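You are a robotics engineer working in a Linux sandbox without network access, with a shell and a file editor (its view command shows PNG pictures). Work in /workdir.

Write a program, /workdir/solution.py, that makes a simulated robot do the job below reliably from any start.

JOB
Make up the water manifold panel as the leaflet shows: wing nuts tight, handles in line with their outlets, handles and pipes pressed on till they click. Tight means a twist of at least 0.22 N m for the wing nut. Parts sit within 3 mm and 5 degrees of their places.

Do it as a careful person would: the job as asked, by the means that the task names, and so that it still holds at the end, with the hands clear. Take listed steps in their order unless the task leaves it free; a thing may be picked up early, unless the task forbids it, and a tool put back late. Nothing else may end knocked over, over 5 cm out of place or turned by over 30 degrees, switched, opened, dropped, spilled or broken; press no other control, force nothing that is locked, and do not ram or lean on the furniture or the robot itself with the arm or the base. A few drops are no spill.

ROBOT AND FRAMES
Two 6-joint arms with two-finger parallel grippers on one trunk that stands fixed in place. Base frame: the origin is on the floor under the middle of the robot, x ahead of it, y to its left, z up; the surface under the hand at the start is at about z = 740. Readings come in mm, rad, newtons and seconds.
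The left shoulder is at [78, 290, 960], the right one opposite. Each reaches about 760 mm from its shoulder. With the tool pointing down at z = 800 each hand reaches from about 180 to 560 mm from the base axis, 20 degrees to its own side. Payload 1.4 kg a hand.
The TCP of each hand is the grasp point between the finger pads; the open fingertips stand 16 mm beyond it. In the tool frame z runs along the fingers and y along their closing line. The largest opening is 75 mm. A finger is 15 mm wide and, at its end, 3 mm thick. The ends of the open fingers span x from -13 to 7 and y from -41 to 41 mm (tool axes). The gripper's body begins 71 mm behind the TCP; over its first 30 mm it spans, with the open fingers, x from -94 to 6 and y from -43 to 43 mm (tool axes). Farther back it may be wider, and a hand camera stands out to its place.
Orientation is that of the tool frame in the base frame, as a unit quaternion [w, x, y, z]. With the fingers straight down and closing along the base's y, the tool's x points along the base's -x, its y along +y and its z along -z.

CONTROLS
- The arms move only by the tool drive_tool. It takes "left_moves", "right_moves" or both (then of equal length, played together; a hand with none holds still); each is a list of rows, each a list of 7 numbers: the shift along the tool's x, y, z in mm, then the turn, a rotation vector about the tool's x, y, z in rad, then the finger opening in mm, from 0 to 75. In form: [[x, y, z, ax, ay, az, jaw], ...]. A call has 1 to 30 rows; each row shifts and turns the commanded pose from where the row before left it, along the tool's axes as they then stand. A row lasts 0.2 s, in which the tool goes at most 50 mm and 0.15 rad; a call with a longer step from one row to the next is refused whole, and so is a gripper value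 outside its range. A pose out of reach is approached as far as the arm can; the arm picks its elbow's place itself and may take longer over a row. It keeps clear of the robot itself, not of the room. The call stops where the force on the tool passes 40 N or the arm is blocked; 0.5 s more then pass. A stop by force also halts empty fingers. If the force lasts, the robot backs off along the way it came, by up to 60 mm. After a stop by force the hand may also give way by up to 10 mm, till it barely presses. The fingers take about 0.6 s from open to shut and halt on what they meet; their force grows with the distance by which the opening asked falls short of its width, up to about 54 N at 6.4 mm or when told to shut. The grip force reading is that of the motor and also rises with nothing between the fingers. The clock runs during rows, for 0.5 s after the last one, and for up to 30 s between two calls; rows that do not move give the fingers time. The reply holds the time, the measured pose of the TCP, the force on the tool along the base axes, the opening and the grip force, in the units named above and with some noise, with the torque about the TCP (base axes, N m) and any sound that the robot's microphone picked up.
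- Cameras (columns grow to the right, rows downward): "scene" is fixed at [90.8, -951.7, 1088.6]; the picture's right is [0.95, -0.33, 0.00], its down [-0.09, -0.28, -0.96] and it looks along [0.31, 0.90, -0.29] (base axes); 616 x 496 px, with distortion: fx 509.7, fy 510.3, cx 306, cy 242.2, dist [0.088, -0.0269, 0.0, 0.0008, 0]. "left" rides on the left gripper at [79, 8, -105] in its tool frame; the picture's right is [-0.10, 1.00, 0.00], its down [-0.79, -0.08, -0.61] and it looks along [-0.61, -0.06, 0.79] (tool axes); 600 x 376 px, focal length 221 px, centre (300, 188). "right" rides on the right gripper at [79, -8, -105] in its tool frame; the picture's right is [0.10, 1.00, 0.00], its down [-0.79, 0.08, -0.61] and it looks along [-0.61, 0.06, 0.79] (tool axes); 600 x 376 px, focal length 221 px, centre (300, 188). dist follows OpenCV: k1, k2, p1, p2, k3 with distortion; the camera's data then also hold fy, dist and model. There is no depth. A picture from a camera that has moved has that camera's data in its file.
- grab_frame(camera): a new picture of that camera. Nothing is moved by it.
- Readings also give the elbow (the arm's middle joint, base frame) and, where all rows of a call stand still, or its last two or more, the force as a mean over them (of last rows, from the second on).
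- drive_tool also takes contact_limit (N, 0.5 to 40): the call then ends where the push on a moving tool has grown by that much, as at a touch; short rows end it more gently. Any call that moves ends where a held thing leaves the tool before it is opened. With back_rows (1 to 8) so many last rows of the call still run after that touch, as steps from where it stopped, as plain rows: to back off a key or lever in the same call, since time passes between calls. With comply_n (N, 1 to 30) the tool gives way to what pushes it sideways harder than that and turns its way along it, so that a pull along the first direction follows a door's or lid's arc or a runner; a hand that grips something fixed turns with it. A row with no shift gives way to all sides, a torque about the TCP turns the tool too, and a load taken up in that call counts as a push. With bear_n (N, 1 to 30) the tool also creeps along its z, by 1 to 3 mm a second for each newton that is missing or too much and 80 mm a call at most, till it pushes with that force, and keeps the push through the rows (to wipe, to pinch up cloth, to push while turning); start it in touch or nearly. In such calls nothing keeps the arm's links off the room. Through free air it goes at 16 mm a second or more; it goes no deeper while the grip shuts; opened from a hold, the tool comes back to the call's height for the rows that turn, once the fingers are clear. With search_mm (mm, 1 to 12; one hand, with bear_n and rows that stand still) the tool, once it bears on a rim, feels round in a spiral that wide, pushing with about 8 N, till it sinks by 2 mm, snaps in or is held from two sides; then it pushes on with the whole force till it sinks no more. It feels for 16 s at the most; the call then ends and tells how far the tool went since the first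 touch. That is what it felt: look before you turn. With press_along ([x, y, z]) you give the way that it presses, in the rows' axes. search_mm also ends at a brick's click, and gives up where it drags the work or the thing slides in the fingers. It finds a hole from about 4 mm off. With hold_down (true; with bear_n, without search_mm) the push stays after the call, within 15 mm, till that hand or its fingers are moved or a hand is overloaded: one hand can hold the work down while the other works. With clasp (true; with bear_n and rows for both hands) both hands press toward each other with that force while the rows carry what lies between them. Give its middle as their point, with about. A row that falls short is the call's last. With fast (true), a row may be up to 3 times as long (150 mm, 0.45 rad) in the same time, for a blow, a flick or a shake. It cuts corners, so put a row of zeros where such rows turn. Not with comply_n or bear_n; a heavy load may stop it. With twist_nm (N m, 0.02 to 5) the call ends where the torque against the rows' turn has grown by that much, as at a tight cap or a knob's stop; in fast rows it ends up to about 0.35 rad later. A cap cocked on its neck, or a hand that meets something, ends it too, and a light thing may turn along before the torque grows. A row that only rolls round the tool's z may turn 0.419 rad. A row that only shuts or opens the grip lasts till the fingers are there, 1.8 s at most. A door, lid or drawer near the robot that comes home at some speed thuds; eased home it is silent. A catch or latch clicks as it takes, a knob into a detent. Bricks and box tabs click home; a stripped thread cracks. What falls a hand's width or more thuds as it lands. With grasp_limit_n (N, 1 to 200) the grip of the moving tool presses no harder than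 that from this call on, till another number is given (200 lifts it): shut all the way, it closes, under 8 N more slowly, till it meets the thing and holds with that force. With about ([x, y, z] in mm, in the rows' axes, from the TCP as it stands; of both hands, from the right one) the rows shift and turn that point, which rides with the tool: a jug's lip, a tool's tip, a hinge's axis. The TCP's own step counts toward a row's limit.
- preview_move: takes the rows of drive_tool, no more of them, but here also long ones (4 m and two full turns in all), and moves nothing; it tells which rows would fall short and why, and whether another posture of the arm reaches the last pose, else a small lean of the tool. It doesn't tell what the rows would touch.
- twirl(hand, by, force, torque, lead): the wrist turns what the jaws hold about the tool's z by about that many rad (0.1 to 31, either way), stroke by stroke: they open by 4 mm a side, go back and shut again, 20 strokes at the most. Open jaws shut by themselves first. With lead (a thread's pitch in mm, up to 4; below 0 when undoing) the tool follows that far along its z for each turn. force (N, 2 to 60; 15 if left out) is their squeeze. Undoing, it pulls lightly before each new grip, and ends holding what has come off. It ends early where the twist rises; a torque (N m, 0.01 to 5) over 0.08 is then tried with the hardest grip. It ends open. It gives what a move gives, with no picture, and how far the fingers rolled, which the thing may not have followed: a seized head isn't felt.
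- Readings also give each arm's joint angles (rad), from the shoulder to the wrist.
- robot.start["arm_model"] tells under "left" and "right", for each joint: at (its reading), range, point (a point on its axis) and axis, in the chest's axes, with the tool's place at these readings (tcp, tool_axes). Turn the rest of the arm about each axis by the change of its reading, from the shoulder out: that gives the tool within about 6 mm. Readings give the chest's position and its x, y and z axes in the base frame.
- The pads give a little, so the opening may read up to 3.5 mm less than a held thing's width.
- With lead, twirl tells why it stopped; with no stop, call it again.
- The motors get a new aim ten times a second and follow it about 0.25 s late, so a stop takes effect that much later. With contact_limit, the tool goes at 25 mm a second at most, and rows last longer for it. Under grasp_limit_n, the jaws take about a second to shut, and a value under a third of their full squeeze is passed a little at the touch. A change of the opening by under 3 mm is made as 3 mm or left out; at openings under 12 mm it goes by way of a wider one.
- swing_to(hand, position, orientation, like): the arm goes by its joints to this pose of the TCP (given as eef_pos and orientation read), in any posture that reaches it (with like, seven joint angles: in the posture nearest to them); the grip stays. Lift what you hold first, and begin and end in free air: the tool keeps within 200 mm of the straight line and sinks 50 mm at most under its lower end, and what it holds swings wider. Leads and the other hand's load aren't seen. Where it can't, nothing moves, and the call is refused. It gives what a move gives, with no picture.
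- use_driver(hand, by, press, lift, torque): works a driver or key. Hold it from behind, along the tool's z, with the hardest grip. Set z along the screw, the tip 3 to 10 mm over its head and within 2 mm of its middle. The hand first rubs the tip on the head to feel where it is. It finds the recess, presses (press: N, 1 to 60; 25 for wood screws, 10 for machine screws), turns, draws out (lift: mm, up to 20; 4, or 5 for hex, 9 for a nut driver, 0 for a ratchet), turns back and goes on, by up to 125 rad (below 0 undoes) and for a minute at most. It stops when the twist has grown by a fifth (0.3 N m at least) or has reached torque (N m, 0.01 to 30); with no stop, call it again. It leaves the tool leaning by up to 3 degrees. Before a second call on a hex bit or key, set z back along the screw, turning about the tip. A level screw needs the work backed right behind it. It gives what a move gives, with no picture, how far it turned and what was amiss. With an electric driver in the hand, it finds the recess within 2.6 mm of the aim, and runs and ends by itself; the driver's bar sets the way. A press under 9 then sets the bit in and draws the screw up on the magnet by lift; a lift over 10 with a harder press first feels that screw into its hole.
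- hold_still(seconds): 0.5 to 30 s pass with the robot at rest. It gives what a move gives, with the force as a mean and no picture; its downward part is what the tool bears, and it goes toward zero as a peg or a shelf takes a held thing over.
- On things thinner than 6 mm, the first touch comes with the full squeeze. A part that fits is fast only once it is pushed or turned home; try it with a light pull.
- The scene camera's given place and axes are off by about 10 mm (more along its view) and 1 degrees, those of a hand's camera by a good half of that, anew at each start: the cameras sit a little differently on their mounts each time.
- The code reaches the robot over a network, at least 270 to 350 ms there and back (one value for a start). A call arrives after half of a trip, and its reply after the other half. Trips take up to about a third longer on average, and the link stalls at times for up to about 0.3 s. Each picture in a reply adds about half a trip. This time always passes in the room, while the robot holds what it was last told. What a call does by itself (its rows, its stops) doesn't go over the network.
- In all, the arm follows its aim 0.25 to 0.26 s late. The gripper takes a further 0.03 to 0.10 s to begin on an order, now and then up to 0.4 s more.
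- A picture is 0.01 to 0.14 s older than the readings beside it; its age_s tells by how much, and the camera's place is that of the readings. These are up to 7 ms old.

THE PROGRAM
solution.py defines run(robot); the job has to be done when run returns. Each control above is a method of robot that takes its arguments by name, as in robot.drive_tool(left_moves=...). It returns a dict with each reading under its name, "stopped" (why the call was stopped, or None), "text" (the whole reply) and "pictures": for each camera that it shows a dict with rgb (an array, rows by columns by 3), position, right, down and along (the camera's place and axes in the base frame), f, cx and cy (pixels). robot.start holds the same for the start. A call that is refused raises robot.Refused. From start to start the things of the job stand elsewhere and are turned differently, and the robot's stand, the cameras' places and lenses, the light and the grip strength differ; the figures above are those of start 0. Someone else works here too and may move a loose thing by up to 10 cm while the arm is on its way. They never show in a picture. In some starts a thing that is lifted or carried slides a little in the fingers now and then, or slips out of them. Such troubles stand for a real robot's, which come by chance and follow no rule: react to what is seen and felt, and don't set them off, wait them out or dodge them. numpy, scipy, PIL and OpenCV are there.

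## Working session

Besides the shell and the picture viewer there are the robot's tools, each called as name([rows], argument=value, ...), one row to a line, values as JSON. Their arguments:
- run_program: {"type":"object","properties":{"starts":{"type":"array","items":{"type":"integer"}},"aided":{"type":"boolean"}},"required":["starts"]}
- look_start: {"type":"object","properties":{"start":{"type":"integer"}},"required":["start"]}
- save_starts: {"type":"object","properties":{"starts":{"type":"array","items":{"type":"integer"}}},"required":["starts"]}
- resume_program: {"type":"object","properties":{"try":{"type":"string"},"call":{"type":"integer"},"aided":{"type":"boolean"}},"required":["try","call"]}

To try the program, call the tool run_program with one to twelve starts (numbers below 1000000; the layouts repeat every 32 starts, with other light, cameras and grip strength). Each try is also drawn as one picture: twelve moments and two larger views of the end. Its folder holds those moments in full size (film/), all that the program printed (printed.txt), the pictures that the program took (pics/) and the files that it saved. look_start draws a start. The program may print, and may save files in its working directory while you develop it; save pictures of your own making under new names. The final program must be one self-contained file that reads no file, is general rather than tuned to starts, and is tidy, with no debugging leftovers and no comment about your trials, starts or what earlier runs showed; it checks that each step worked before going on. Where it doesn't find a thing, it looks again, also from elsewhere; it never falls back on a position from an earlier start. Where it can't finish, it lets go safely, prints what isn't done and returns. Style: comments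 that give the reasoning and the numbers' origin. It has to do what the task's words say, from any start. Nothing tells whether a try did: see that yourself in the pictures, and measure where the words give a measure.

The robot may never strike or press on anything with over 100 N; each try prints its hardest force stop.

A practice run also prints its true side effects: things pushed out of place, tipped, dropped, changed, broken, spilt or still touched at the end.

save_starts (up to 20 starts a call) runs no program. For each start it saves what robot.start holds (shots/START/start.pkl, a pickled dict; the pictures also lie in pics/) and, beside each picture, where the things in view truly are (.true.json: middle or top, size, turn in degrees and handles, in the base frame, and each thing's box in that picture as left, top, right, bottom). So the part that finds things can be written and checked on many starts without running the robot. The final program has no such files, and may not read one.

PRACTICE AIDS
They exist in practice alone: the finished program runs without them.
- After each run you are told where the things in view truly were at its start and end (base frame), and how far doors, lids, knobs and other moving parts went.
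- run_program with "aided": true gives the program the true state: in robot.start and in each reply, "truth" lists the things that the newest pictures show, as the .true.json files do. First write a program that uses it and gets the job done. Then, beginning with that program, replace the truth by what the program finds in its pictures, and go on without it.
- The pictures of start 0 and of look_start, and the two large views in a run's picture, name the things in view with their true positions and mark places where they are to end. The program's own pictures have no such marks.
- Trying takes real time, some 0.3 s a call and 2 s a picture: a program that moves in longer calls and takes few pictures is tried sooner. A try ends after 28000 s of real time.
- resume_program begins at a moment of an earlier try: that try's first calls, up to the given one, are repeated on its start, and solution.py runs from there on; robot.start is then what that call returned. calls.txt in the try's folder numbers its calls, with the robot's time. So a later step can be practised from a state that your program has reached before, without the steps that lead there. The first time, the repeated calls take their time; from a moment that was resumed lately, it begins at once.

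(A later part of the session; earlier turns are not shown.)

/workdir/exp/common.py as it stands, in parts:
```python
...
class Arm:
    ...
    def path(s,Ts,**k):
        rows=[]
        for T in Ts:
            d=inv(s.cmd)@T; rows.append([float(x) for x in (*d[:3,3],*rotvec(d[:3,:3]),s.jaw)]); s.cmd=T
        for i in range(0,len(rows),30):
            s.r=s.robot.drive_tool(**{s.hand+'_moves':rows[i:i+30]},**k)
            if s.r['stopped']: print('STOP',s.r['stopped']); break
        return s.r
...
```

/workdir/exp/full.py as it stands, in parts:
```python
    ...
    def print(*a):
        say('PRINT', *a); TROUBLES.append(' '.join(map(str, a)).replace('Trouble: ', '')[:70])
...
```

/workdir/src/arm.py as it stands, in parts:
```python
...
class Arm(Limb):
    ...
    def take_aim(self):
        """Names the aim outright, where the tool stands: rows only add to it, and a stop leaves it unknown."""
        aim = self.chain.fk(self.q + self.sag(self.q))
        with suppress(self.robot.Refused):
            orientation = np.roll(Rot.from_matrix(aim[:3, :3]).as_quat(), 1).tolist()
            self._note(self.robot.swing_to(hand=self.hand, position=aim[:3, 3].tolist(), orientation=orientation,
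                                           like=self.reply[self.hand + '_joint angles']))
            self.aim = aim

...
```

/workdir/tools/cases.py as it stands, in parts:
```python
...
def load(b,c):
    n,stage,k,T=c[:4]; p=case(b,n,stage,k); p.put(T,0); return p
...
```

```bash
cd /workdir; cat src/work.py
```

```text
# ---------------------------------------------------------------- looking

class Part(Thing):
    def __init__(self, world, kind):
        super().__init__(world, kind.name, kind.shape)
        self.kind, self.seat = kind, None   # the seat is set once it is fitted
        self.way = self.width = None        # how it was last gripped, and how wide it is there
        self.home = None                    # where it lay when it was first taken up
        self.stops = self.presses = 0       # how often it has been set down since its turn came, and pressed on
        self.baulks = 0                     # how often in a row it could not be taken up
        self.decoys = []                    # places where something else may have passed for it
        self.colour = kind.shape.stuff[0]
        self.tight, self.stalls = False, 0  # of a nut: how many strokes in a row the twist has ended,
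        self.twists, self.peaks = [], [0]   # all twists that were read while it was turned, and each stroke's greatest

    def middle_at(self, T):
        return carry(T, self.shape.middle[None])[0]

    @property
    def middle(self):
        return self.middle_at(self.T)

    @property
    def exposed(self):
        """Whether it lies beside the tray, in front of which the bench ends after 40 mm."""
        return self.middle[2] < MAT_Z + 3

    def doubt(self, yaw, tilt, level, height):
        """The covariance of its pose when it may have turned about its middle and shifted."""
        A = adjoint(pose(None, self.shape.middle))
        return A @ spread(self.T[2, :3], yaw, tilt, level, height) @ A.T

    def lay(self, T, carrier, *doubt):
        self.put(T, 0, carrier)
        self.loosen(self.doubt(*doubt))
        self.misses = 0


class Lookout:
    """The robot with all that it knows about the work, and how it comes to know it."""
    SURE, LOST = 0.55, 0.36   # a thing's share of matched edges: it is surely there; it is not
    HIGH = MAT_Z + 125        # the fingers keep above this till all tall things are found
    SPUN = dict(doubt=(0.3, 0.02, 0.5, 1), turns=(0, 0.6, -0.6, 1.2, -1.2, 1.6))   # of a part loose on a stud or stem

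    def __init__(self, robot):
        self.robot, self.world = robot, World()
        self.surveyed = self.troubled = False
        self.arms = left, right = [Arm(self.world, robot, hand) for hand in ('left', 'right')]
        left.other, right.other = right, left
        for arm in self.arms:   # its own fingers tell how each camera sits
            self.world.fit(View(arm, robot.start['pictures'][arm.hand]), [arm.fingers], 3, 32)
        self.panel, self.tray = Thing(self.world, 'panel', panel_shape()), Thing(self.world, 'tray', tray_shape())
        # Till it is seen, the leaflet is taken to stand right behind the tray.
        self.leaflet = Ghost(leaflet_shape(), pose(None, [190, 0, BENCH_Z - MAT_Z]), self.tray)

        def several(kind, count):
            return [Part(self.world, kind) for _ in range(count)]

        self.manifolds = {colour: several(manifold_kind(colour), 1) for colour in (RED, BLUE)}
        self.pipes = {colour: several(pipe_kind(colour), 3) for colour in (RED, BLUE)}
        self.handles = {colour: several(handle_kind(colour), 3) for colour in (RED, BLUE)}
        self.bars, self.nuts = several(bar_kind(), 2), several(nut_kind(), 2)
        # They are sought in this order: the faint edges of the bars stand out once all else is accounted for.
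        self.push_fits = sum([*self.pipes.values(), *self.handles.values()], [])
        self.parts = self.manifolds[RED] + self.manifolds[BLUE] + self.push_fits + self.nuts + self.bars
        Thing(self.world, 'stand', stand_shape(), 0, rough=True).local = np.eye(4)
        self.blank = self.world.save()

    def standing(self, but=()):
        """All that has been found and is not in a hand."""
        return [t for t in self.world.things() if not isinstance(t.carrier, Arm) and t not in but]

    def loose(self):
        return [part for part in self.parts if part.seat is None and part.local is not None]

    def relief(self, posts=(), but=(), more=()):
        return Relief(self.standing(but) + [self.leaflet] * (self.tray.local is not None) + list(more), posts)

    def nearest(self, point):
        return min(self.arms, key=lambda arm: np.linalg.norm(point - arm.chain.point[0]))

    def look(self, arm, watch=None, doubt=(0.08, 0.05, 2.5, 1), turns=(0,)):
        """Takes a picture and fits all that is known to it; the watched part may have moved, or made one such turn."""
        world, view = self.world, arm.picture()
        things = self.standing() + [arm.fingers] + [arm.held] * (arm.held is not None)
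        ground = [self.panel, self.tray] + [part for part in self.parts if part.seat is not None]
        before, fits = world.save(), []
        # Where the picture and the model disagree, the arm's play has flipped or the panel was shoved.
        for play, shove in ((0, 0), (4, 0), (1, 5)):
            world.restore(before)
            arm.loosen(play)
            self.panel.loosen(spread(Z, shove / 200, 0, shove, 0))
            view.report = world.fit(view, things)
            share = view.share(*ground)
            fits.append((self.SURE if share is None else share - 0.05 * len(fits), view.report, world.save()))
            if fits[-1][0] >= self.SURE:
                break
        share, view.report, after = max(fits, key=lambda fit: fit[0])
        world.restore(after if share > self.LOST else before)
        if arm.held is not None:   # it may have slid along the pads or turned between them
            A = adjoint(inv(arm.held.local) @ pose(None, [0, 0, 8]))
            play = [0.01, 0.05, 0.01, 2.5, 0.3, 2.5] if arm.held.kind.small else [0.04, 0.2, 0.06, 3.5, 0.4, 3.5]
            good = 0.5 if arm.held.kind.small else 0.76
            self._refit(view, arm.held, A @ np.diag(np.square(play)) @ A.T, good=good)
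        if watch is not None:
            self._refit(view, watch, watch.doubt(*doubt), turns)
        world.even_out(view)
        view.anchor(self.panel if self.tray.local is None else self.tray)
        for thing in self.parts + [self.panel]:
            thing.misses = 0 if (view.share(thing) or 0) > self.SURE else thing.misses + self.gone(thing, view)
        return view

    def gone(self, thing, view):
        """Whether the picture speaks against a thing being where I have it."""
        share = view.share(thing)
        if share is None or share >= self.LOST:
            return False
        # On a manifold of its own colour a part shows few edges, but it hides the bare metal of its seat.
        perched = thing.carrier is self.panel and thing in self.push_fits
        return not (perched and tinge(view, thing, self.standing([thing])) > 0.45)

    def _refit(self, view, part, cov, turns=(0,), good=0.76):
        """Fits a part that matches poorly again, with more freedom, and keeps that if it is clearly better."""
        if view.share(part) is None:
            return
        (first, length), saved = view.report[part], self.world.save()
        best = saved
        for turn in turns:
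            if view.share(part) < good:   # at its true pose a part mostly matches better than this
                self.world.restore(saved)
                part.local = part.local @ pose(spin(Z, turn))
                part.loosen(cov)
                share, seen = self.world.fit(view, [part], 3).get(part, (0, 0))
                if share > max(first + 0.1, view.share(part)) and seen > max(0.7 * length, 25):
                    view.report[part], best = (share, seen), self.world.save()
        self.world.restore(best)

    def viewpoint(self, arm, target, relief, distance, low, unlike=()):
        """A near pose from which the hand's camera sees the point freely and from a new side."""
        count = 3000
        azimuth, lean, roll, u, v, far = DICE.uniform([-np.pi, 0, -np.pi, -0.3, -0.5, distance[0]],
                                                      [np.pi, 0.75, np.pi, 0.3, -0.25, distance[1]], (count, 6)).T
        R = tool(azimuth, lean, roll)
        seen = carry(arm.lens, unit(np.c_[u, v, np.ones(count)]) * far[:, None])
        T = poses(R, target - np.einsum('nij,nj->ni', R, seen))
        T = T[T[:, 2, 3] > low + 16]
        T = T[arm.reaches(T, relief) > 0.1]
        eyes = (T @ arm.lens)[:, :3, 3]
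        sights = unit(eyes - target)
        cost = np.linalg.norm((arm.chain.ik(T)[0] - arm.q) * [1, 1, 1, 0.5, 0.5, 0.3], axis=1)
        cost += 6 * (0.75 - sights[:, 2]).clip(0)
        for sight in unlike:
            cost += 6 * (0.65 - np.linalg.norm(sights - sight, axis=1)).clip(0)
        cost += 3 * Relief(self.standing(self.parts)).hides(eyes, target, 8, 3)   # a rim hides what lies against it
        best = np.argsort(cost)[:300]
        best = best[(arm.clearance(T[best], relief) > arm.CLEAR) & ~relief.hides(eyes[best], target)]
        return T[best[0]] if len(best) else None

    def park(self, arm):
        if abs(arm.q - arm.rest).max() > 0.2:
            arm.go(arm.true(arm.rest), self.relief(), 0)

    def visit(self, arm, target, distance, low, unlike=()):
        """Takes the camera to where it sees the point, from farther off if need be; tells whether it could."""
        self.park(arm.other)
        relief = self.relief(arm.other.column)
        sights = [unit(view.camera[:3, 3] - target) for view in unlike]
        for more in (0, 70, 160):
            T = self.viewpoint(arm, target, relief, np.add(distance, more), low, sights)
            if T is not None and arm.way_to(arm.reading(T), relief) is not None:
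                arm.go(T, relief)
                return True
        return False

    def inspect(self, target, above, count=2, **how):
        """Looks closely at a point from so many sides, with the fingers at least so far above it."""
        arm, views = self.nearest(target), []
        for _ in range(count):
            if self.visit(arm, target, (165, 200), target[2] + above, views):
                views.append(self.look(arm, **how))
        return views

    def find_panel(self, arm, fresh):
        """Finds the panel by its two strips and looks at it till the arm's errors are known."""
        self.park(arm.other)
        good, tried = [], []
        for turn in range(16):
            if fresh:   # from about 300 mm out the camera sees up to the leaflet; the arm pans till the strips show
                azimuth = -arm.side * (0.65, 1.0, 0.3, 1.3, 0)[turn % 5]
                p = arm.chain.point[0] + spin(UP, azimuth) @ [(330, 270, 360, 300)[turn // 5], 0, 0]
                arm.go(pose(tool(azimuth, 0.05), [p[0], p[1], MAT_Z + 240]), self.relief(arm.other.column))
            elif not self.visit(arm, self.panel.T[:3, 3], (260, 330) if good else (320, 380), self.HIGH, tried[-3:]):
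                continue
            view, saved = arm.picture(), self.world.save()
            strips = find_strips(view)
            if strips and fresh:
                hot, cold = strips
                T = pose(spin(UP, np.arctan2(*(hot - cold)[1::-1])), (hot + cold) / 2 - 4 * UP)
                self.panel.put(T, spread(Z, 0.2, 0.001, 40, 0.1))
            if strips and len(good) < 2:
                pin(self.world, view, self.panel, [[108.2, 0, 4], [-108.2, 0, 4]], strips, 4)
            unsure = not (strips or good)   # then the arm's errors may put the edges 10 degrees off
            if strips or not fresh:
                view.report = self.world.fit(view, [self.panel, arm.fingers], 3, 40 if unsure else 18)
            if (view.share(self.panel) or 0) > 0.5 + 0.12 * unsure:
                fresh = False
                self.world.even_out(view)
                good.append(view)
            else:
                self.world.restore(saved)
            if not fresh:
                view.anchor(self.panel)
                tried.append(view)
            if len(good) == 4:
                return
        raise Trouble('the %s camera does not find the panel' % arm.hand)

    def track_panel(self, view):
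        """Fits the panel and all that is on it from random places within the 10 cm by which it may have been moved."""
        things = [thing for thing in self.standing() if self.panel in (thing, thing.carrier)]
        self.world.fit(view, [self.tray, view.limb.fingers])
        T, saved = self.panel.T, self.world.save()
        best = self.SURE, saved
        for k in range(60):
            shift = spin(UP, 2.4 * k) @ X * 16 * k ** 0.5   # a sunflower's spiral covers the ground evenly
            self.world.restore(saved)
            guess = moved(T @ pose(spin(Z, DICE.normal() * min(k / 50, 0.1))), shift)
            self.panel.put(guess, spread(Z, 0.12, 0.002, 16, 0.2))
            view.report = self.world.fit(view, [self.panel], 3, 34)
            if (view.share(self.panel) or 0) > self.LOST:
                view.report = self.world.fit(view, things + [self.tray])
                best = max(best, (view.share(*things) or 0, self.world.save()), key=lambda fit: fit[0])
            if best[0] > 0.7:
                break
        self.world.restore(best[1])
        return best[0] > self.SURE

    def find_panel_again(self):
        arm, views = self.nearest(self.panel.T[:3, 3]), []
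        for _ in range(4):
            if self.visit(arm, self.panel.T[:3, 3], (300, 360), self.HIGH + 40, views):
                views.append(arm.picture())
                found = self.track_panel(views[-1])
                views[-1].anchor(self.tray)
                if found:
                    self.panel.misses = 0
                    return self.inspect(self.panel.T[:3, 3], 130)
        raise Trouble('I do not find the panel again')

    def find_tray(self, arm):
        """The panel lies about in the tray's middle; the mat's rim tells where exactly."""
        T = moved(self.panel.T, (MAT_Z - BOARD_Z) * UP)
        for turn in range(6):
            guess = pose(self.panel.T[:3, :3] @ spin(Z, np.pi * (self.panel.T[0, 0] < 0)), T[:3, 3])
            point = carry(guess, np.array([[-40 + 15 * turn, arm.side * 230, 0]]))[0]
            if self.visit(arm, point, (290, 350), self.HIGH):
                view, saved = arm.picture(), self.world.save()
                self.world.fit(view, [self.panel, arm.fingers])
                self.tray.put(guess, spread(Z, 0.06, 0.001, 15 + 10 * turn, 0.3))
                view.report = self.world.fit(view, [self.tray, self.panel], 4, 50)
                if (view.share(self.tray) or 0) > 0.55:   # from afar, a rim's two edges pass for each other
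                    return self.tray.loosen(spread(Z, 0.005, 0, 8, 0))
                self.world.restore(saved)
        raise Trouble('I do not find the tray')

    def find_leaflet(self, views):
        """The leaflet's foot is where the bench's wood ends behind the tray."""
        grid = np.mgrid[190:300:3, -150:151:10, 0:1][..., 0].transpose(1, 2, 0) + (BENCH_Z - MAT_Z) * UP
        wood = clues(views, self.standing(), WOOD, carry(self.tray.T, grid)).mean(1)
        self.leaflet.local[0, 3] = grid[np.argmax(wood <= 0.5 * wood.max()), 0, 0] - 3

    def recognise(self, part, views, point, reach):
        """How well the pictures show such a part near the point, its pose there, and whether it leans."""
        search = Search(views, part.kind, point, reach, self.standing([part]))
        if not search.patches:
            return 0, None, False
        T, leans = search.lying(part.kind.rests + part.kind.odd_rests * (part.home is not None))
        if any(np.linalg.norm(part.middle_at(T) - decoy) < part.shape.radius + 10 for decoy in part.decoys):
            return 0, None, False
        return search.share(T) * (0.93 if leans else 1), T, leans

    def accept(self, part, share, T, leans):
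        if share > part.kind.least:
            part.lay(T, self.tray, 0.05, 0.1 if leans else 0.015, 1.5, 1.5 if leans else 0.4)
            part.misses = 2 * (leans or share < part.kind.least + 0.08)   # then it wants a closer look
        return share > part.kind.least

    def reconsider(self, part, view):
        """From afar one side of a handle may pass for another; a close picture overrules that if it is clear."""
        search = Search([view], part.kind, part.middle, 6, self.standing([part]))
        if search.patches:
            T, leans = search.lying(part.kind.rests)
            if T[:3, 2] @ part.T[:3, 2] < 0.5 and search.share(T) > max(search.share(part.T), part.kind.least) + 0.05:
                self.accept(part, search.share(T), T, leans)

    def hunches(self, kind, views, count):
        """The places that most likely hold an unknown part of this kind."""
        places = np.mgrid[-230:250:4, -520:521:4, 0:1][..., 0].transpose(1, 2, 0)
        grid = carry(self.tray.T, places)
        grid[..., 2] = Relief(self.standing()).top(grid) + min(kind.shape.radius / 3, 20 if kind.mass else 8)
        density = clues(views, self.standing(), kind.pattern.own, grid)
        density[(places[..., 0] > self.leaflet.local[0, 3] - 10) & (abs(places[..., 1]) < 260)] = 0
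        density[(abs(places[..., :2]) > [165, 400]).any(2)] *= 0.6   # the room beyond the bench shows there too
        density = cv2.GaussianBlur(density, (0, 0), kind.shape.radius / 11)
        peaks = (density == cv2.dilate(density, np.ones((int(kind.shape.radius / 4) * 2 + 1,) * 2))) & (density > 0.03)
        return grid[peaks][np.argsort(-density[peaks])[:count]]

    def finds(self, part, views, count):
        """The best likenesses of so many parts of this kind that these pictures show, as recognise gives them."""
        kind, found = part.kind, []
        for point in self.hunches(kind, views, 2 * count + 3):
            found.append(self.recognise(part, views, point, 8 + kind.shape.radius / 3))
            if sum(share > kind.least + 0.1 for share, _, _ in found) == count:
                break
        return sorted((find for find in found if find[0]), key=lambda find: -find[0])

    def vacant(self, part, T):
        return all(np.linalg.norm(part.middle_at(T) - other.middle) > 14
                   for other in self.parts if other.local is not None)

    def pick_out(self, views):
        """Finds in these pictures the parts that are still missing."""
        self.find_pipes(views)
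        for kind in dict.fromkeys(part.kind for part in self.parts if part.local is None):
            missing = [part for part in self.parts if part.kind is kind and part.local is None]
            for share, T, leans in self.finds(missing[0], views, len(missing)):
                if missing and self.vacant(missing[0], T) and self.accept(missing[0], share, T, leans):
                    missing.pop(0)

    def find_pipes(self, views):
        """Which colour of pipe stands in each of the tray's blocks, if any."""
        # Half of the points lie on its axis and half on its wall, as from above the axis shows only the dark bore.
        points = np.array([spin(UP, 2.4 * k) @ [7 * (k % 2), 0, 26 + k] for k in range(60)])
        for x, y in [(x, side * y) for x, y in RACK for side in (1, -1)]:
            T = self.tray.T @ pose(None, [x, y, 0])
            shares = {colour: clues(views, [self.panel, self.tray], colour, carry(T, points)).mean()
                      for colour in self.pipes}
            colour = max(shares, key=shares.get)
            missing = [pipe for pipe in self.pipes[colour] if pipe.local is None]
            known = any(np.linalg.norm(part.middle - T[:3, 3] - 45 * UP) <= 20 for part in self.loose())
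            if missing and shares[colour] > 0.35 and not known:
                missing[0].lay(T, self.tray, 0.01, 0.015, 1, 0.3)

    def stations(self, arm):
        """Points that together show one arm's half of the tray and the bench; first the blocks, which fix the tray."""
        places = (90, 370), (-110, 360), (-130, 220), (-150, 70), (30, 240), (150, 60)
        return carry(self.tray.T, np.array([(x, arm.side * y, 0) for x, y in places]))

    def survey(self):
        """Calibrates each arm on the panel and looks over its half of the tray."""
        views = []
        if self.troubled:   # begin afresh, with the other arm
            self.world.restore(self.blank)
            self.arms.reverse()
        for arm in self.arms:
            arm.jaw = 0.0   # shut fingers hide least
            self.find_panel(arm, self.panel.local is None)
            if self.tray.local is None:
                self.find_tray(arm)
            own = []
            for point in self.stations(arm):
                if self.visit(arm, point, (235, 280), self.HIGH, own[-1:]):
                    own.append(self.look(arm))
            views += own
        self.find_leaflet(views)
        for _ in range(2):   # the second time, the parts found so far no longer draw the eye
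            self.pick_out(views)
        self.surveyed = True
        for part in self.parts:   # sought now, so that nothing is set down on it
            with suppress(Trouble):
                if part.local is None:
                    self.locate(part)

    def confirm(self, part, point):
        """Looks closely for the part at a point; it stays an obstacle there while the hand is near."""
        perched, how = part.carrier is self.panel, self.SPUN if part.kind.small else {}
        views = self.inspect(point, 30 + part.shape.radius / 2, watch=part if perched else None, **how)
        perch = part.local if perched and not any(self.gone(part, view) for view in views) else None
        part.local = None
        self.find_pipes(views)
        if part.local is None and not self.accept(part, *self.recognise(part, views, point, 8 + part.shape.radius / 4)):
            part.local = perch   # the search only knows parts that lie, not one that is left on its stud or stem
        part.misses = 0
        return views

    def follow_up(self, part, views, tried):
        """Looks closely at the best likeness of the part in these pictures; at a faint one only once."""
        self.find_pipes(views)
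        for share, T, _ in self.finds(part, views, 1) if part.local is None else ():
            point = part.middle_at(T)
            fresh = all(np.linalg.norm(point - other) > 20 for other in tried)
            if share > part.kind.least - 0.15 * fresh and self.vacant(part, T):
                tried.append(point)
                part.lay(T, self.tray, 0.05, 0.05, 1.5, 1)
                return self.confirm(part, point)
        return []

    def locate(self, part):
        """Finds a part anew: where I last had it, then round that place, then all over the bench."""
        last, views, tried = self.panel.T[:3, 3], [], []
        if part.local is not None:
            last, views = part.middle, self.confirm(part, part.middle)
        ring = list(np.append(last[:2], MAT_Z) + spin(UP, np.arange(4) * np.pi / 2) @ [70, 0, 0]) * bool(views)
        # The outer ones lie just beyond the rims, and are seen from above or from outside.
        corners = carry(self.tray.T, np.array([(x, y, 0) for x in (-150, 0, 150) for y in (-412, -170, 170, 412)]))
        rest = [*corners, *self.stations(self.arms[0]), *self.stations(self.arms[1])]
        rest.sort(key=lambda point: np.linalg.norm(point - last))
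        for point in ring + rest + [None]:
            if part.local is None and views:
                views += self.follow_up(part, views[-4:], tried)
            if part.local is not None:
                return
            if point is not None and self.visit(self.nearest(point), point, (210, 260), self.HIGH - 20, views[-1:]):
                views.append(self.look(self.nearest(point)))
        part.decoys.clear()
        raise Trouble('I do not find a %s' % part.name)

    def review(self, wanted):
        """Finds the wanted part if it is missing, and every loose one that is not where I thought."""
        if self.panel.misses >= 2:
            self.find_panel_again()
        for part in [part for part in self.loose() if part.misses >= 2 and part is not wanted]:
            with suppress(Trouble):   # it is sought again when its turn comes
                self.locate(part)
        if wanted.carrier is self.tray and wanted.local is not None and wanted.baulks >= 4:
            wanted.decoys.append(wanted.middle)
            wanted.local, wanted.baulks = None, 0
        if wanted.local is None or wanted.misses >= 2:
            self.locate(wanted)
```

```bash
cd /workdir; cat > tools/sheet.py <<'EOF'
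"""usage: sheet.py run x y z first last [size]  -> view/sheet.png: crops round a point from the run's pictures"""
import sys, json, glob, os, numpy as np, cv2
run=sys.argv[1]; p=np.array(list(map(float,sys.argv[2:5]))); a,b=int(sys.argv[5]),int(sys.argv[6])
mm=float(sys.argv[7]) if len(sys.argv)>7 else 70
tiles=[]
for f in sorted(glob.glob('runs/%s/pics/*.png'%run), key=lambda f:int(os.path.basename(f).split('_')[0])):
    n=int(os.path.basename(f).split('_')[0])
    if not a<=n<=b or 'scene' in f: continue
    j=json.load(open(f[:-4]+'.json'))
    d=p-np.array(j['position']); z=d@j['along']
    if z<40 or z>330: continue
    u=j['cx']+j['f']*(d@j['right'])/z; v=j['cy']+j['f']*(d@j['down'])/z
    if not (0<u<600 and 0<v<376): continue
    im=cv2.imread(f); r=j['f']*mm/z
    M=np.array([[-100/r,0,100+100*u/r],[0,-100/r,100+100*v/r]])
    t=cv2.warpAffine(im,M,(200,200),flags=cv2.INTER_CUBIC)
    cv2.putText(t,'%d %.0f'%(n,z),(3,14),0,0.5,(0,255,255),1)
    tiles.append(t)
print(len(tiles))
tiles=tiles[:48]
while len(tiles)%8: tiles.append(np.zeros((200,200,3),'u1'))
cv2.imwrite('view/sheet.png',np.vstack([np.hstack(tiles[i:i+8]) for i in range(0,len(tiles),8)]))
EOF
cat runs/039_start1000/pics/2313_right.json; python tools/sheet.py 039_start1000 366 -352 750 2200 2700 55
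```

```text
{"position": [428.0, -259.4, 905.1], "right": [0.9278, -0.3631, -0.0858], "down": [-0.1909, -0.6596, 0.727], "along": [-0.3206, -0.6582, -0.6812], "f": 220.9, "cx": 300.0, "cy": 188.0, "age_s": 0.05}33
```

View /workdir/view/sheet.png

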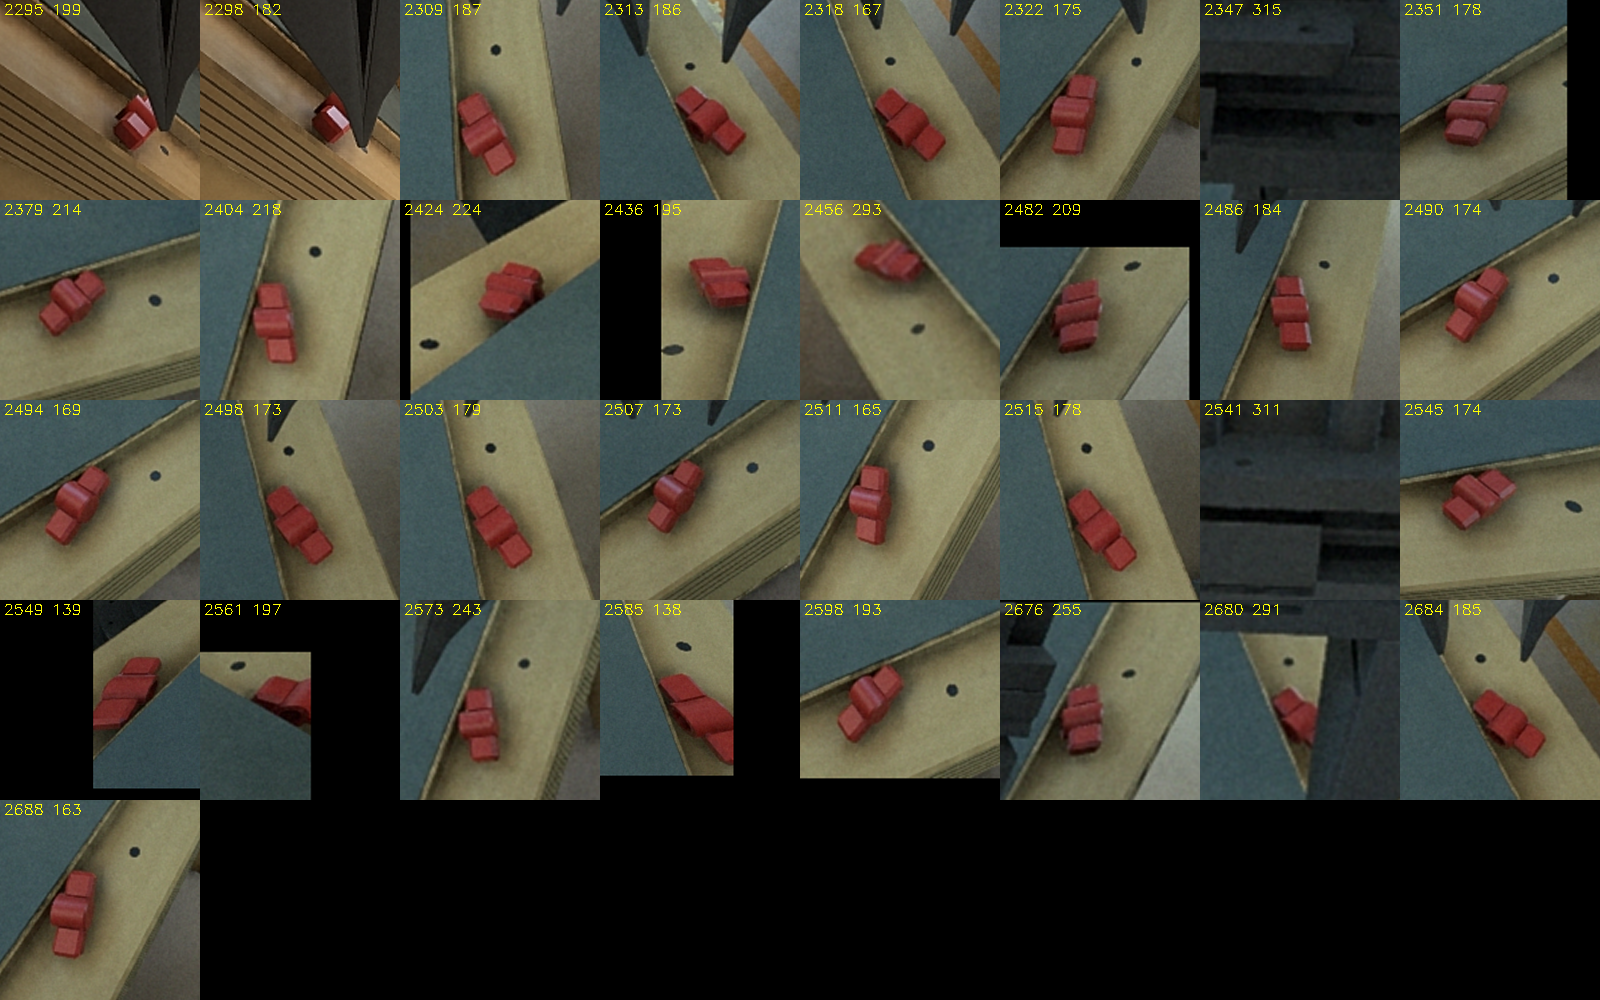

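```bash
cd /workdir; python tools/sheet.py 039_start1000 358 -360 750 0 2300 55; cat tools/cover.py; cat tools/shovetest.py; cat tools/plantest.py; cat src/space.py
```

```text
52
exec(open("/workdir/tools/plantest.py").read().split("if __na"+"me")[0])
rng=np.random.default_rng(int(sys.argv[2]) if len(sys.argv)>2 else 0)
def drop(kind,relief,xy):
    pts=np.vstack([kind.shape.hull,kind.shape.points])-kind.shape.middle
    def height(R,xy):
        p=pts@R.transpose(0,2,1); return (relief.top(xy[:,None]+.97*p[...,:2])-p[...,2]).max(1)
    R=(rot(rng.normal(size=3)*(.15 if kind.mass else 1.2))@rot(UP*rng.uniform(0,7)))[None]; xy=xy[None]; z=height(R,xy)
    for k in range(260):
        s=.12*.99**k; R2=rot(rng.normal(size=(24,3))*s*min(1,30/kind.shape.radius))@R; xy2=xy+rng.normal(size=(24,2))*s*9; z2=height(R2,xy2)
        c=z2+.12*np.linalg.norm(xy2-xy,axis=1); i=c.argmin()
        if c[i]<z[0]: R,xy,z=R2[i:i+1],xy2[i:i+1],z2[i:i+1]
    return pose(R[0],np.r_[xy[0],z[0]]-R[0]@kind.shape.middle)
def build(b,stage):
    S=b.SIDE; put=lambda p,s:(p.put(b.panel.T@s,0,b.panel),setattr(p,'seat',s))
    if stage>0:
        for c in S: put(b.manifolds[c][0],seat_at(S[c]*SEAT_X,0,SEAT_Z))
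    if stage>1:
        for p,y in zip(b.bars,(STUD_Y,-STUD_Y)): put(p,seat_at(0,y,BAR_Z))
    if stage>2:
        for p,y in zip(b.nuts,(STUD_Y,-STUD_Y)): put(p,seat_at(0,y,52))
    if stage>3:
        for c in S:
            for p,y in zip(b.handles[c],BRANCHES): put(p,seat_at(S[c]*(SEAT_X+STEM_X),y,SEAT_Z+STEM_FOOT))
def case(b,n,stage,k):
    setup(b,n); build(b,stage)
    return [b.manifolds[RED]+b.manifolds[BLUE],b.bars,b.nuts,b.handles[RED]+b.handles[BLUE],b.pipes[RED]+b.pipes[BLUE]][stage][k]
def trial(b,p,stage):
    OUT.clear()
    try: [b.fit_manifold,b.fit_bar,b.start_nut,b.fit_handle,b.fit_pipe][stage](p)
    except StopIteration: return True
    except Trouble as e: return False
LIMIT=0
if __name__=='__main__':
  b=Dry(Fake(0)); res=[]
  for it in range(int(sys.argv[1])):
    n=rng.choice([k for k in range(32) if k!=14]); stage=rng.choice([0,1,1,2,2,3,3,3,4,4,4]); k=rng.integers(6 if stage>2 else 2)
    p=case(b,n,stage,k)
    if p.local is None: continue
    m=p.middle[:2]; xy=m+unit(b.panel.T[:2,3]-m)*rng.uniform(0,110)+rng.normal(size=2)*30
    if xy[0]<185: continue
    T=drop(p.kind,b.relief(but=[p]),xy); p.put(T,0); t=time.time(); L=carry(inv(b.tray.T),p.middle[None])[0]; Lp=carry(inv(b.panel.T),p.middle[None])[0]
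    ok=trial(b,p,stage); res.append((n,stage,k,T,ok)); pickle.dump(res,open('/workdir/view/cover%s.pkl'%sys.argv[2],'wb'))
    print(len(res)-1,'OK ' if ok else 'BAD',n,p.name,'tray',L.round(),'panel',Lp.round(),'tilt %.0f'%np.degrees(np.arccos(T[2,2])),' '.join(OUT),'%.0fs'%(time.time()-t),flush=True)
exec(open("/workdir/tools/cases.py").read().split("if __na"+"me")[0])
def plan(b,p):
    t=time.time(); plans=[(*shoves(a,b.relief(a.other.parked),b.relief(a.other.parked,[p])),a) for a in b.arms]
    return (*min(plans,key=lambda x:x[0]),time.time()-t)
def show(b,p,label,stage):
    c,T,s,a,t=plan(b,p); im=draw(b,p,label); m=p.middle[:2].astype(int)
    px=lambda q:(int(330-(q[1]-m[1]+110)*1.5),int(330-(q[0]-m[0]+110)*1.5))
    txt='none %.0fs'%t
    if c<NEVER/2:
        tip=carry(T,np.array([[1,0,15.3]]))[0]; cv2.arrowedLine(im,px(tip),px(tip+s),(0,0,255),2)
        S=carry(T,skin(0)); 
        for q in S[S[:,2]<tip[2]+25]: cv2.circle(im,px(q),1,(0,0,0),-1)
        p.put(moved(p.T,s*(1-8/np.linalg.norm(s))),0); txt='%s c%.1f lean %d %.0fs -> %s'%(a.hand[0],c,np.degrees(lean_of(T)),t,diag(b,p))
    cv2.putText(im,txt,(3,322),0,.45,(255,255,255),1); return im
b=Dry(Fake(0)); R=pickle.load(open('view/cover1.pkl','rb')); ims=[]
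for i,c in enumerate(R):
    if not c[4] and c[1]>1: p=load(b,c); ims.append(show(b,p,'%d %s'%(i,short(p)),c[1]))
for n,k,pt in((5,'bar',[484,-560]),(15,'red handle',[550,-515])):
    setup(b,n); build(b,1 if k=='bar' else 3); p=min([p for p in b.parts if k in p.name],key=lambda p:np.linalg.norm(p.middle[:2]-pt)); ims.append(show(b,p,'S%d'%n,0))
cv2.imwrite('view/a.png',cv2.resize(grid(ims,5),None,fx=.8,fy=.8,interpolation=cv2.INTER_AREA))
exec(open("/workdir/tools/lg.py").read().split("if __na"+"me")[0])
def truth_of(n):
    out={}
    for f in sorted(glob.glob(f'shots/{n}/pics/*.true.json')):
        for t in json.load(open(f))['things']: out[(t['name'],tuple(t['centre']))]=t
    return list(out.values())
Zr=lambda a: rot(UP*np.radians(a))
def true_pose(t):
    n,p,y=t['name'],np.array(t['centre']),t['yaw']; col=RED if 'red' in n or 'hot' in n else BLUE
    if 'panel' in n: return 'panel',pose(Zr(y+90),[*p[:2],BOARD_Z])
    if 'manifold' in n: k=1 if col==RED else -1; R=Zr(y+90*k); return n,pose(R,[*(p-R@[36*k,6.3,0])[:2],773])
    if 'bar' in n: return n,pose(Zr(y+90),[*p[:2],754])
    if 'handle' in n: R=Zr(y+90)@rot([np.radians(t['tilt']),0,0]); return n.replace('valve ',''),pose(R,p-R@[0,0,9])
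    if 'nut' in n: R=Zr(y)@rot([np.radians(t['tilt']),0,0]); return n,pose(R,p-R@[0,0,10])
    return n.replace(' stub',''),pose(None,p-[0,0,45])
class Fake:
    Refused=KeyError
    def __init__(s,n): s.start=pickle.load(open(f'shots/{n}/start.pkl','rb'))
def setup(b,n):
    tr=[true_pose(t) for t in truth_of(n)]; left=list(b.parts); c=spread(UP,.01,.01,1,1)
    for p in b.parts: p.local=None; p.carrier=None; p.seat=None; p.tight=False; p.misses=0; p.baulks=0
    rp=sorted([T[:3,3] for m,T in tr if m=='red pipe'],key=lambda p:p[0]); d=rp[-1]-rp[0]; R=rot(UP*np.arctan2(d[1],d[0]))
    b.tray.put(pose(R,rp[0]-R@[5,-346,0]),c); b.leaflet.local[0,3]=211
    for m,T in tr:
        if m=='panel': b.panel.put(T,c)
        elif 'pipe' not in m: p=[p for p in left if p.name==m][0]; left.remove(p); p.put(T,c)
    for s,col in ((1,BLUE),(-1,RED)):
        for p,(x,y) in zip(b.pipes[col],RACK): p.put(b.tray.T@pose(None,[x,s*y,0]),c)
OUT=[]
class Dry(Job):
    def review(s,p):
        if p.local is None: raise Trouble('hidden')
    def take(s,r):
        OUT.append('%s%.0f%s%d>%d'%(short(r.part)[-3:-2].upper(),r.cost,r.arm.hand[0],np.degrees(lean_of(r.part.T@r.pick)),np.degrees(lean_of(r.target@r.hold)))+('' if r.goal is not None else '~')) if r.cost>LIMIT else 0
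        r.part.lay(r.settled,s.panel,.01,.01,1,1); s.moving=r.part
    def set_down(s,*a): pass
    def shove(s,p): OUT.append('(shove)')
    def set_aside(s,p): super().set_aside(p); OUT.append('(aside)')
    def offer(s,arm,seat,m): s.moving.seat=seat; raise StopIteration
    def tighten(s,nut):
        nut.tight=True
        tot=0;n=0
        while tot<13*np.pi and n<8:
            arm,way,grip,turns=s.plan_stroke(nut,n>2); nut.lay(s.on_stud(nut,turns[-1]),s.panel,.01,.01,1,1); tot+=turns[-1]; n+=1
            if n==3: nut.local[2,3]=53
        OUT.append('[%s %.1f w%d l%d]'%(arm.hand[0],tot/n,nut.kind.width[way],np.degrees(lean_of(nut.T@grip))))
if __name__=='__main__':
  b=None; LIMIT=float(sys.argv[2])
  for n in eval(sys.argv[1]):
    if n==14: continue
    if b is None: b=Dry(Fake(n))
    setup(b,n); OUT.clear(); t=time.time()
    b.surveyed=True; bad=[]
    while True:
        step,parts=b.to_do()
        if not parts: break
        p=parts[0]
        try: step(p)
        except StopIteration: pass
        except Trouble as e:
            if 'hidden' not in str(e): OUT.append('!!!%s %s %s'%(step.__name__,p.name,p.middle.round()))
            p.seat=pose(None,[999,0,0]); p.tight=True
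    print(n,b.panel.T[:2,3].round(),'%.0fs'%(time.time()-t),' '.join(OUT),flush=True)


# ---------------------------------------------------------------- free space

def _hand_points():
    """Points on the hand's skin, the side to which the jaws move each, and the margin that each wants."""
    sections = np.vstack([FINGER, [-61, -92, 5, 2.7, 31]])
    rows = []
    for z in (15.5, 13, 10, 6, 2, -3, -8, -14, -20, -27, -34, -40, -47, -54, -61):
        x0, x1, y0, y1 = (np.interp(-z, -sections[:, 0], column) for column in sections.T[1:])
        outline = [(x, y) for x in np.linspace(x0, x1, int((x1 - x0) / (7 - z / 8)) + 2) for y in (y0, y1)]
        # The narrow sides get points too, so that no valve stem slips between them.
        outline += [(x0, y) for y in np.linspace(y0, y1, int((y1 - y0) / 12) + 2)[1:-1]]
        rows += [(x, side * y, z, side) for x, y in outline for side in (1, -1)]
    rows += [(x, y, -71, 0) for x in np.linspace(-94, 6, 7) for y in np.linspace(-43, 43, 7)   # the gripper's body
             if abs(x + 44) > 40 or y % 43 == 0]
    rows += [(x, y, z, 0) for z in (-86, -101) for x in np.linspace(-94, 6, 6) for y in np.linspace(-46, 46, 6)
             if max(abs(x + 44), abs(y)) > 45]
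    rows += [(x, y, -110, 0) for x in (18, 32, 46, 60) for y in (-9, 9)]   # the camera's stalk, and the camera
    rows += [(92 + x, y, -116 + z, 0) for x, z in ((-17, 0), (-9, 15), (9, 15), (17, 0), (5, -17))
             for y in (-17, 0, 17)]
    rows += [(38 * np.cos(a) - 44, 38 * np.sin(a), z, 0) for z in (-120, -145, -170, -198)   # the gripper's motor
             for a in np.arange(10) * np.pi / 5]
    rows = np.array(rows, 'f4')
    # The hand is placed by its tips to about a millimetre, and turned to about three degrees.
    margins = (1 + np.hypot(rows[:, 0] - 1, rows[:, 2] - 15.5) / 17).clip(0, 10)
    return rows[:, :3], rows[:, 3:] * np.array([0, 0.5, 0], 'f4'), margins


SKIN, SKIN_OPENS, SKIN_MARGIN = _hand_points()


def skin(opening):
    return SKIN + SKIN_OPENS * np.asarray(opening, 'f4')[..., None, None]


class Relief:
    """The room as a map of heights on a 1 mm grid, as one arm has to mind it."""
    CORNER, SIZE = np.array([0, -850]), (950, 1500)
    STEPS = np.array([0, 1, 2, 4, 7, 11, 17, 24], 'f4')   # the map is also kept widened by so many mm
    STAND = 165, 862   # the front edge and the top of the plate that carries the arms, by preview_move

    def __init__(self, things, posts=()):
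        height = self.height = np.full(self.SIZE, BENCH_Z, 'f4')
        height[:self.STAND[0], 350:1350] = self.STAND[1]
        for thing in things:
            for solid in thing.shape.solids * (not thing.rough):
                self._draw(solid, thing.T)
        for p in posts:   # the other arm's foot and hand
            self._draw(rod(NONE, 2, p[:2], 125, 0, 1400), np.eye(4))
        maps = [height]
        for r in range(int(self.STEPS[-1])):
            brush = cv2.MORPH_RECT if r % 3 == 1 else cv2.MORPH_CROSS   # in turn, they widen it about evenly
            height = cv2.dilate(height, cv2.getStructuringElement(brush, (3, 3)))
            if r + 1 in self.STEPS:
                maps.append(height)
        self.maps = np.array(maps).reshape(len(maps), -1)

    def _draw(self, solid, T):
        corners, normals = carry(T, solid.corners) - np.append(self.CORNER, 0), solid.normals @ T[:3, :3].T
        low, high = (np.clip(c[:2], 0, self.SIZE).astype(int) for c in (corners.min(0), corners.max(0) + 2))
        patch, up = self.height[low[0]:high[0], low[1]:high[1]], normals[:, 2] > 0.1
        if patch.size:
            hull = cv2.convexHull(np.rint((corners[:, :2] - low)[:, ::-1] * 8).astype('i4'))
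            covered = cv2.fillConvexPoly(np.zeros(patch.shape, 'u1'), hull, 1, shift=3) > 0
            x, y = (np.arange(low[k], high[k]) + self.CORNER[k] - T[k, 3] for k in (0, 1))
            faces = [(d - n[0] * x[:, None] - n[1] * y) / n[2] for n, d in zip(normals[up], solid.offsets[up])]
            np.maximum(patch, np.min(faces, 0) + T[2, 3], out=patch, where=covered)

    def cells(self, p):
        i = np.rint(p[..., :2] - self.CORNER).astype('i4')
        return i[..., 0].clip(0, self.SIZE[0] - 1) * self.SIZE[1] + i[..., 1].clip(0, self.SIZE[1] - 1)

    def top(self, p, step=0):
        return self.maps[step][self.cells(p)]

    def gap(self, p, below=2):
        """About how far points are from what stands there; at rest a gap below counts double, as heights are surer."""
        cells, gap = self.cells(p), -99
        for r, heights in zip(self.STEPS, self.maps):
            gap = np.maximum(gap, np.minimum(r + 0.5, below * (p[..., 2] - heights[cells])))
        return gap

    def slack(self, T, opening):
        """The hand's least gap at each of these poses, as a multiple of the margin that it wants."""
        T, slack = T.astype('f4'), np.zeros(len(T))
        opening = np.broadcast_to(opening, len(T))
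        for i in range(0, len(T), 500):
            part = slice(i, i + 500)
            slack[part] = (self.gap(carry(T[part], skin(opening[part]))) / SKIN_MARGIN).min(1)
        return slack

    def hides(self, eyes, p, own=25, step=4):
        """Whether something stands between each eye and its point; so many mm at the point are its own."""
        way = (eyes - p)[:, None]
        shares = (np.arange(own, 200, 3)[:, None] / np.linalg.norm(way, axis=2, keepdims=True)).clip(0, 1)
        steps = eyes[:, None] - way * (1 - shares)
        return (self.top(steps, step) > steps[..., 2]).any(1)
```

View /workdir/view/sheet.png

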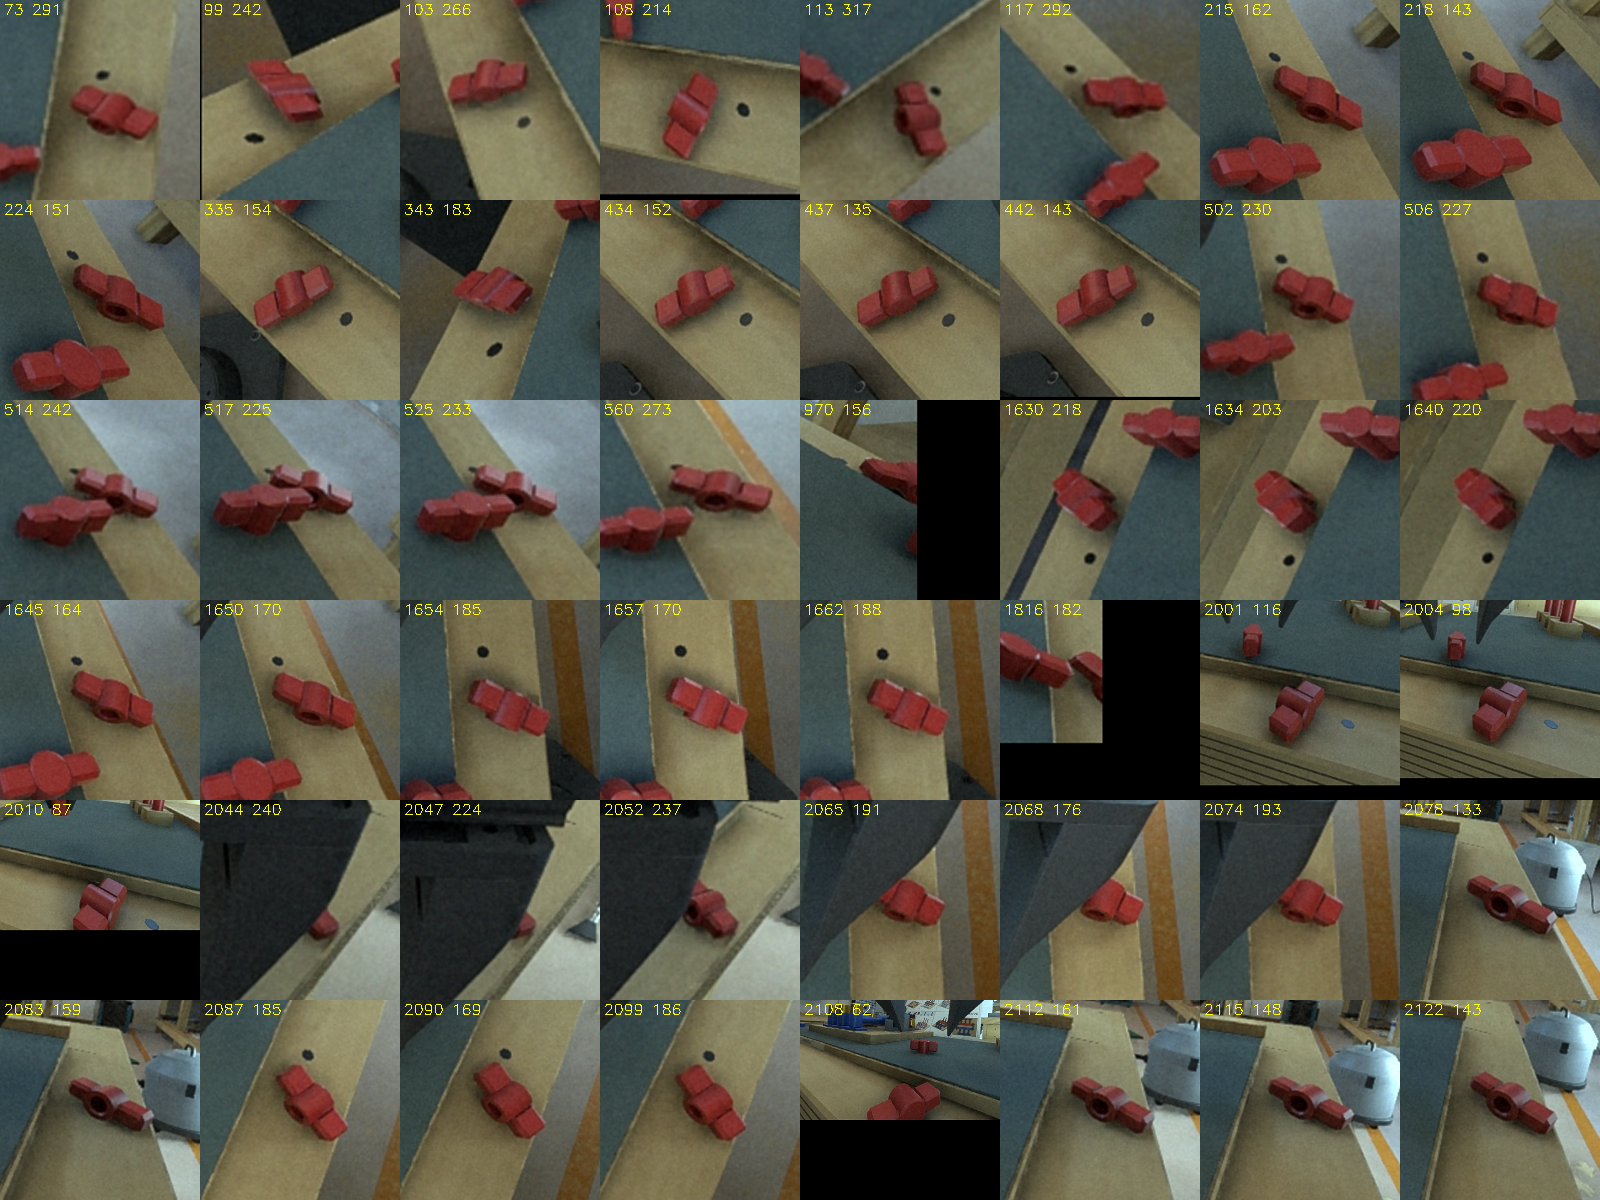

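save_starts(starts=[1000])

```text
shots/1000: start.pkl, pics/000_scene.true.json, pics/000_right.true.json, pics/000_left.true.json
```

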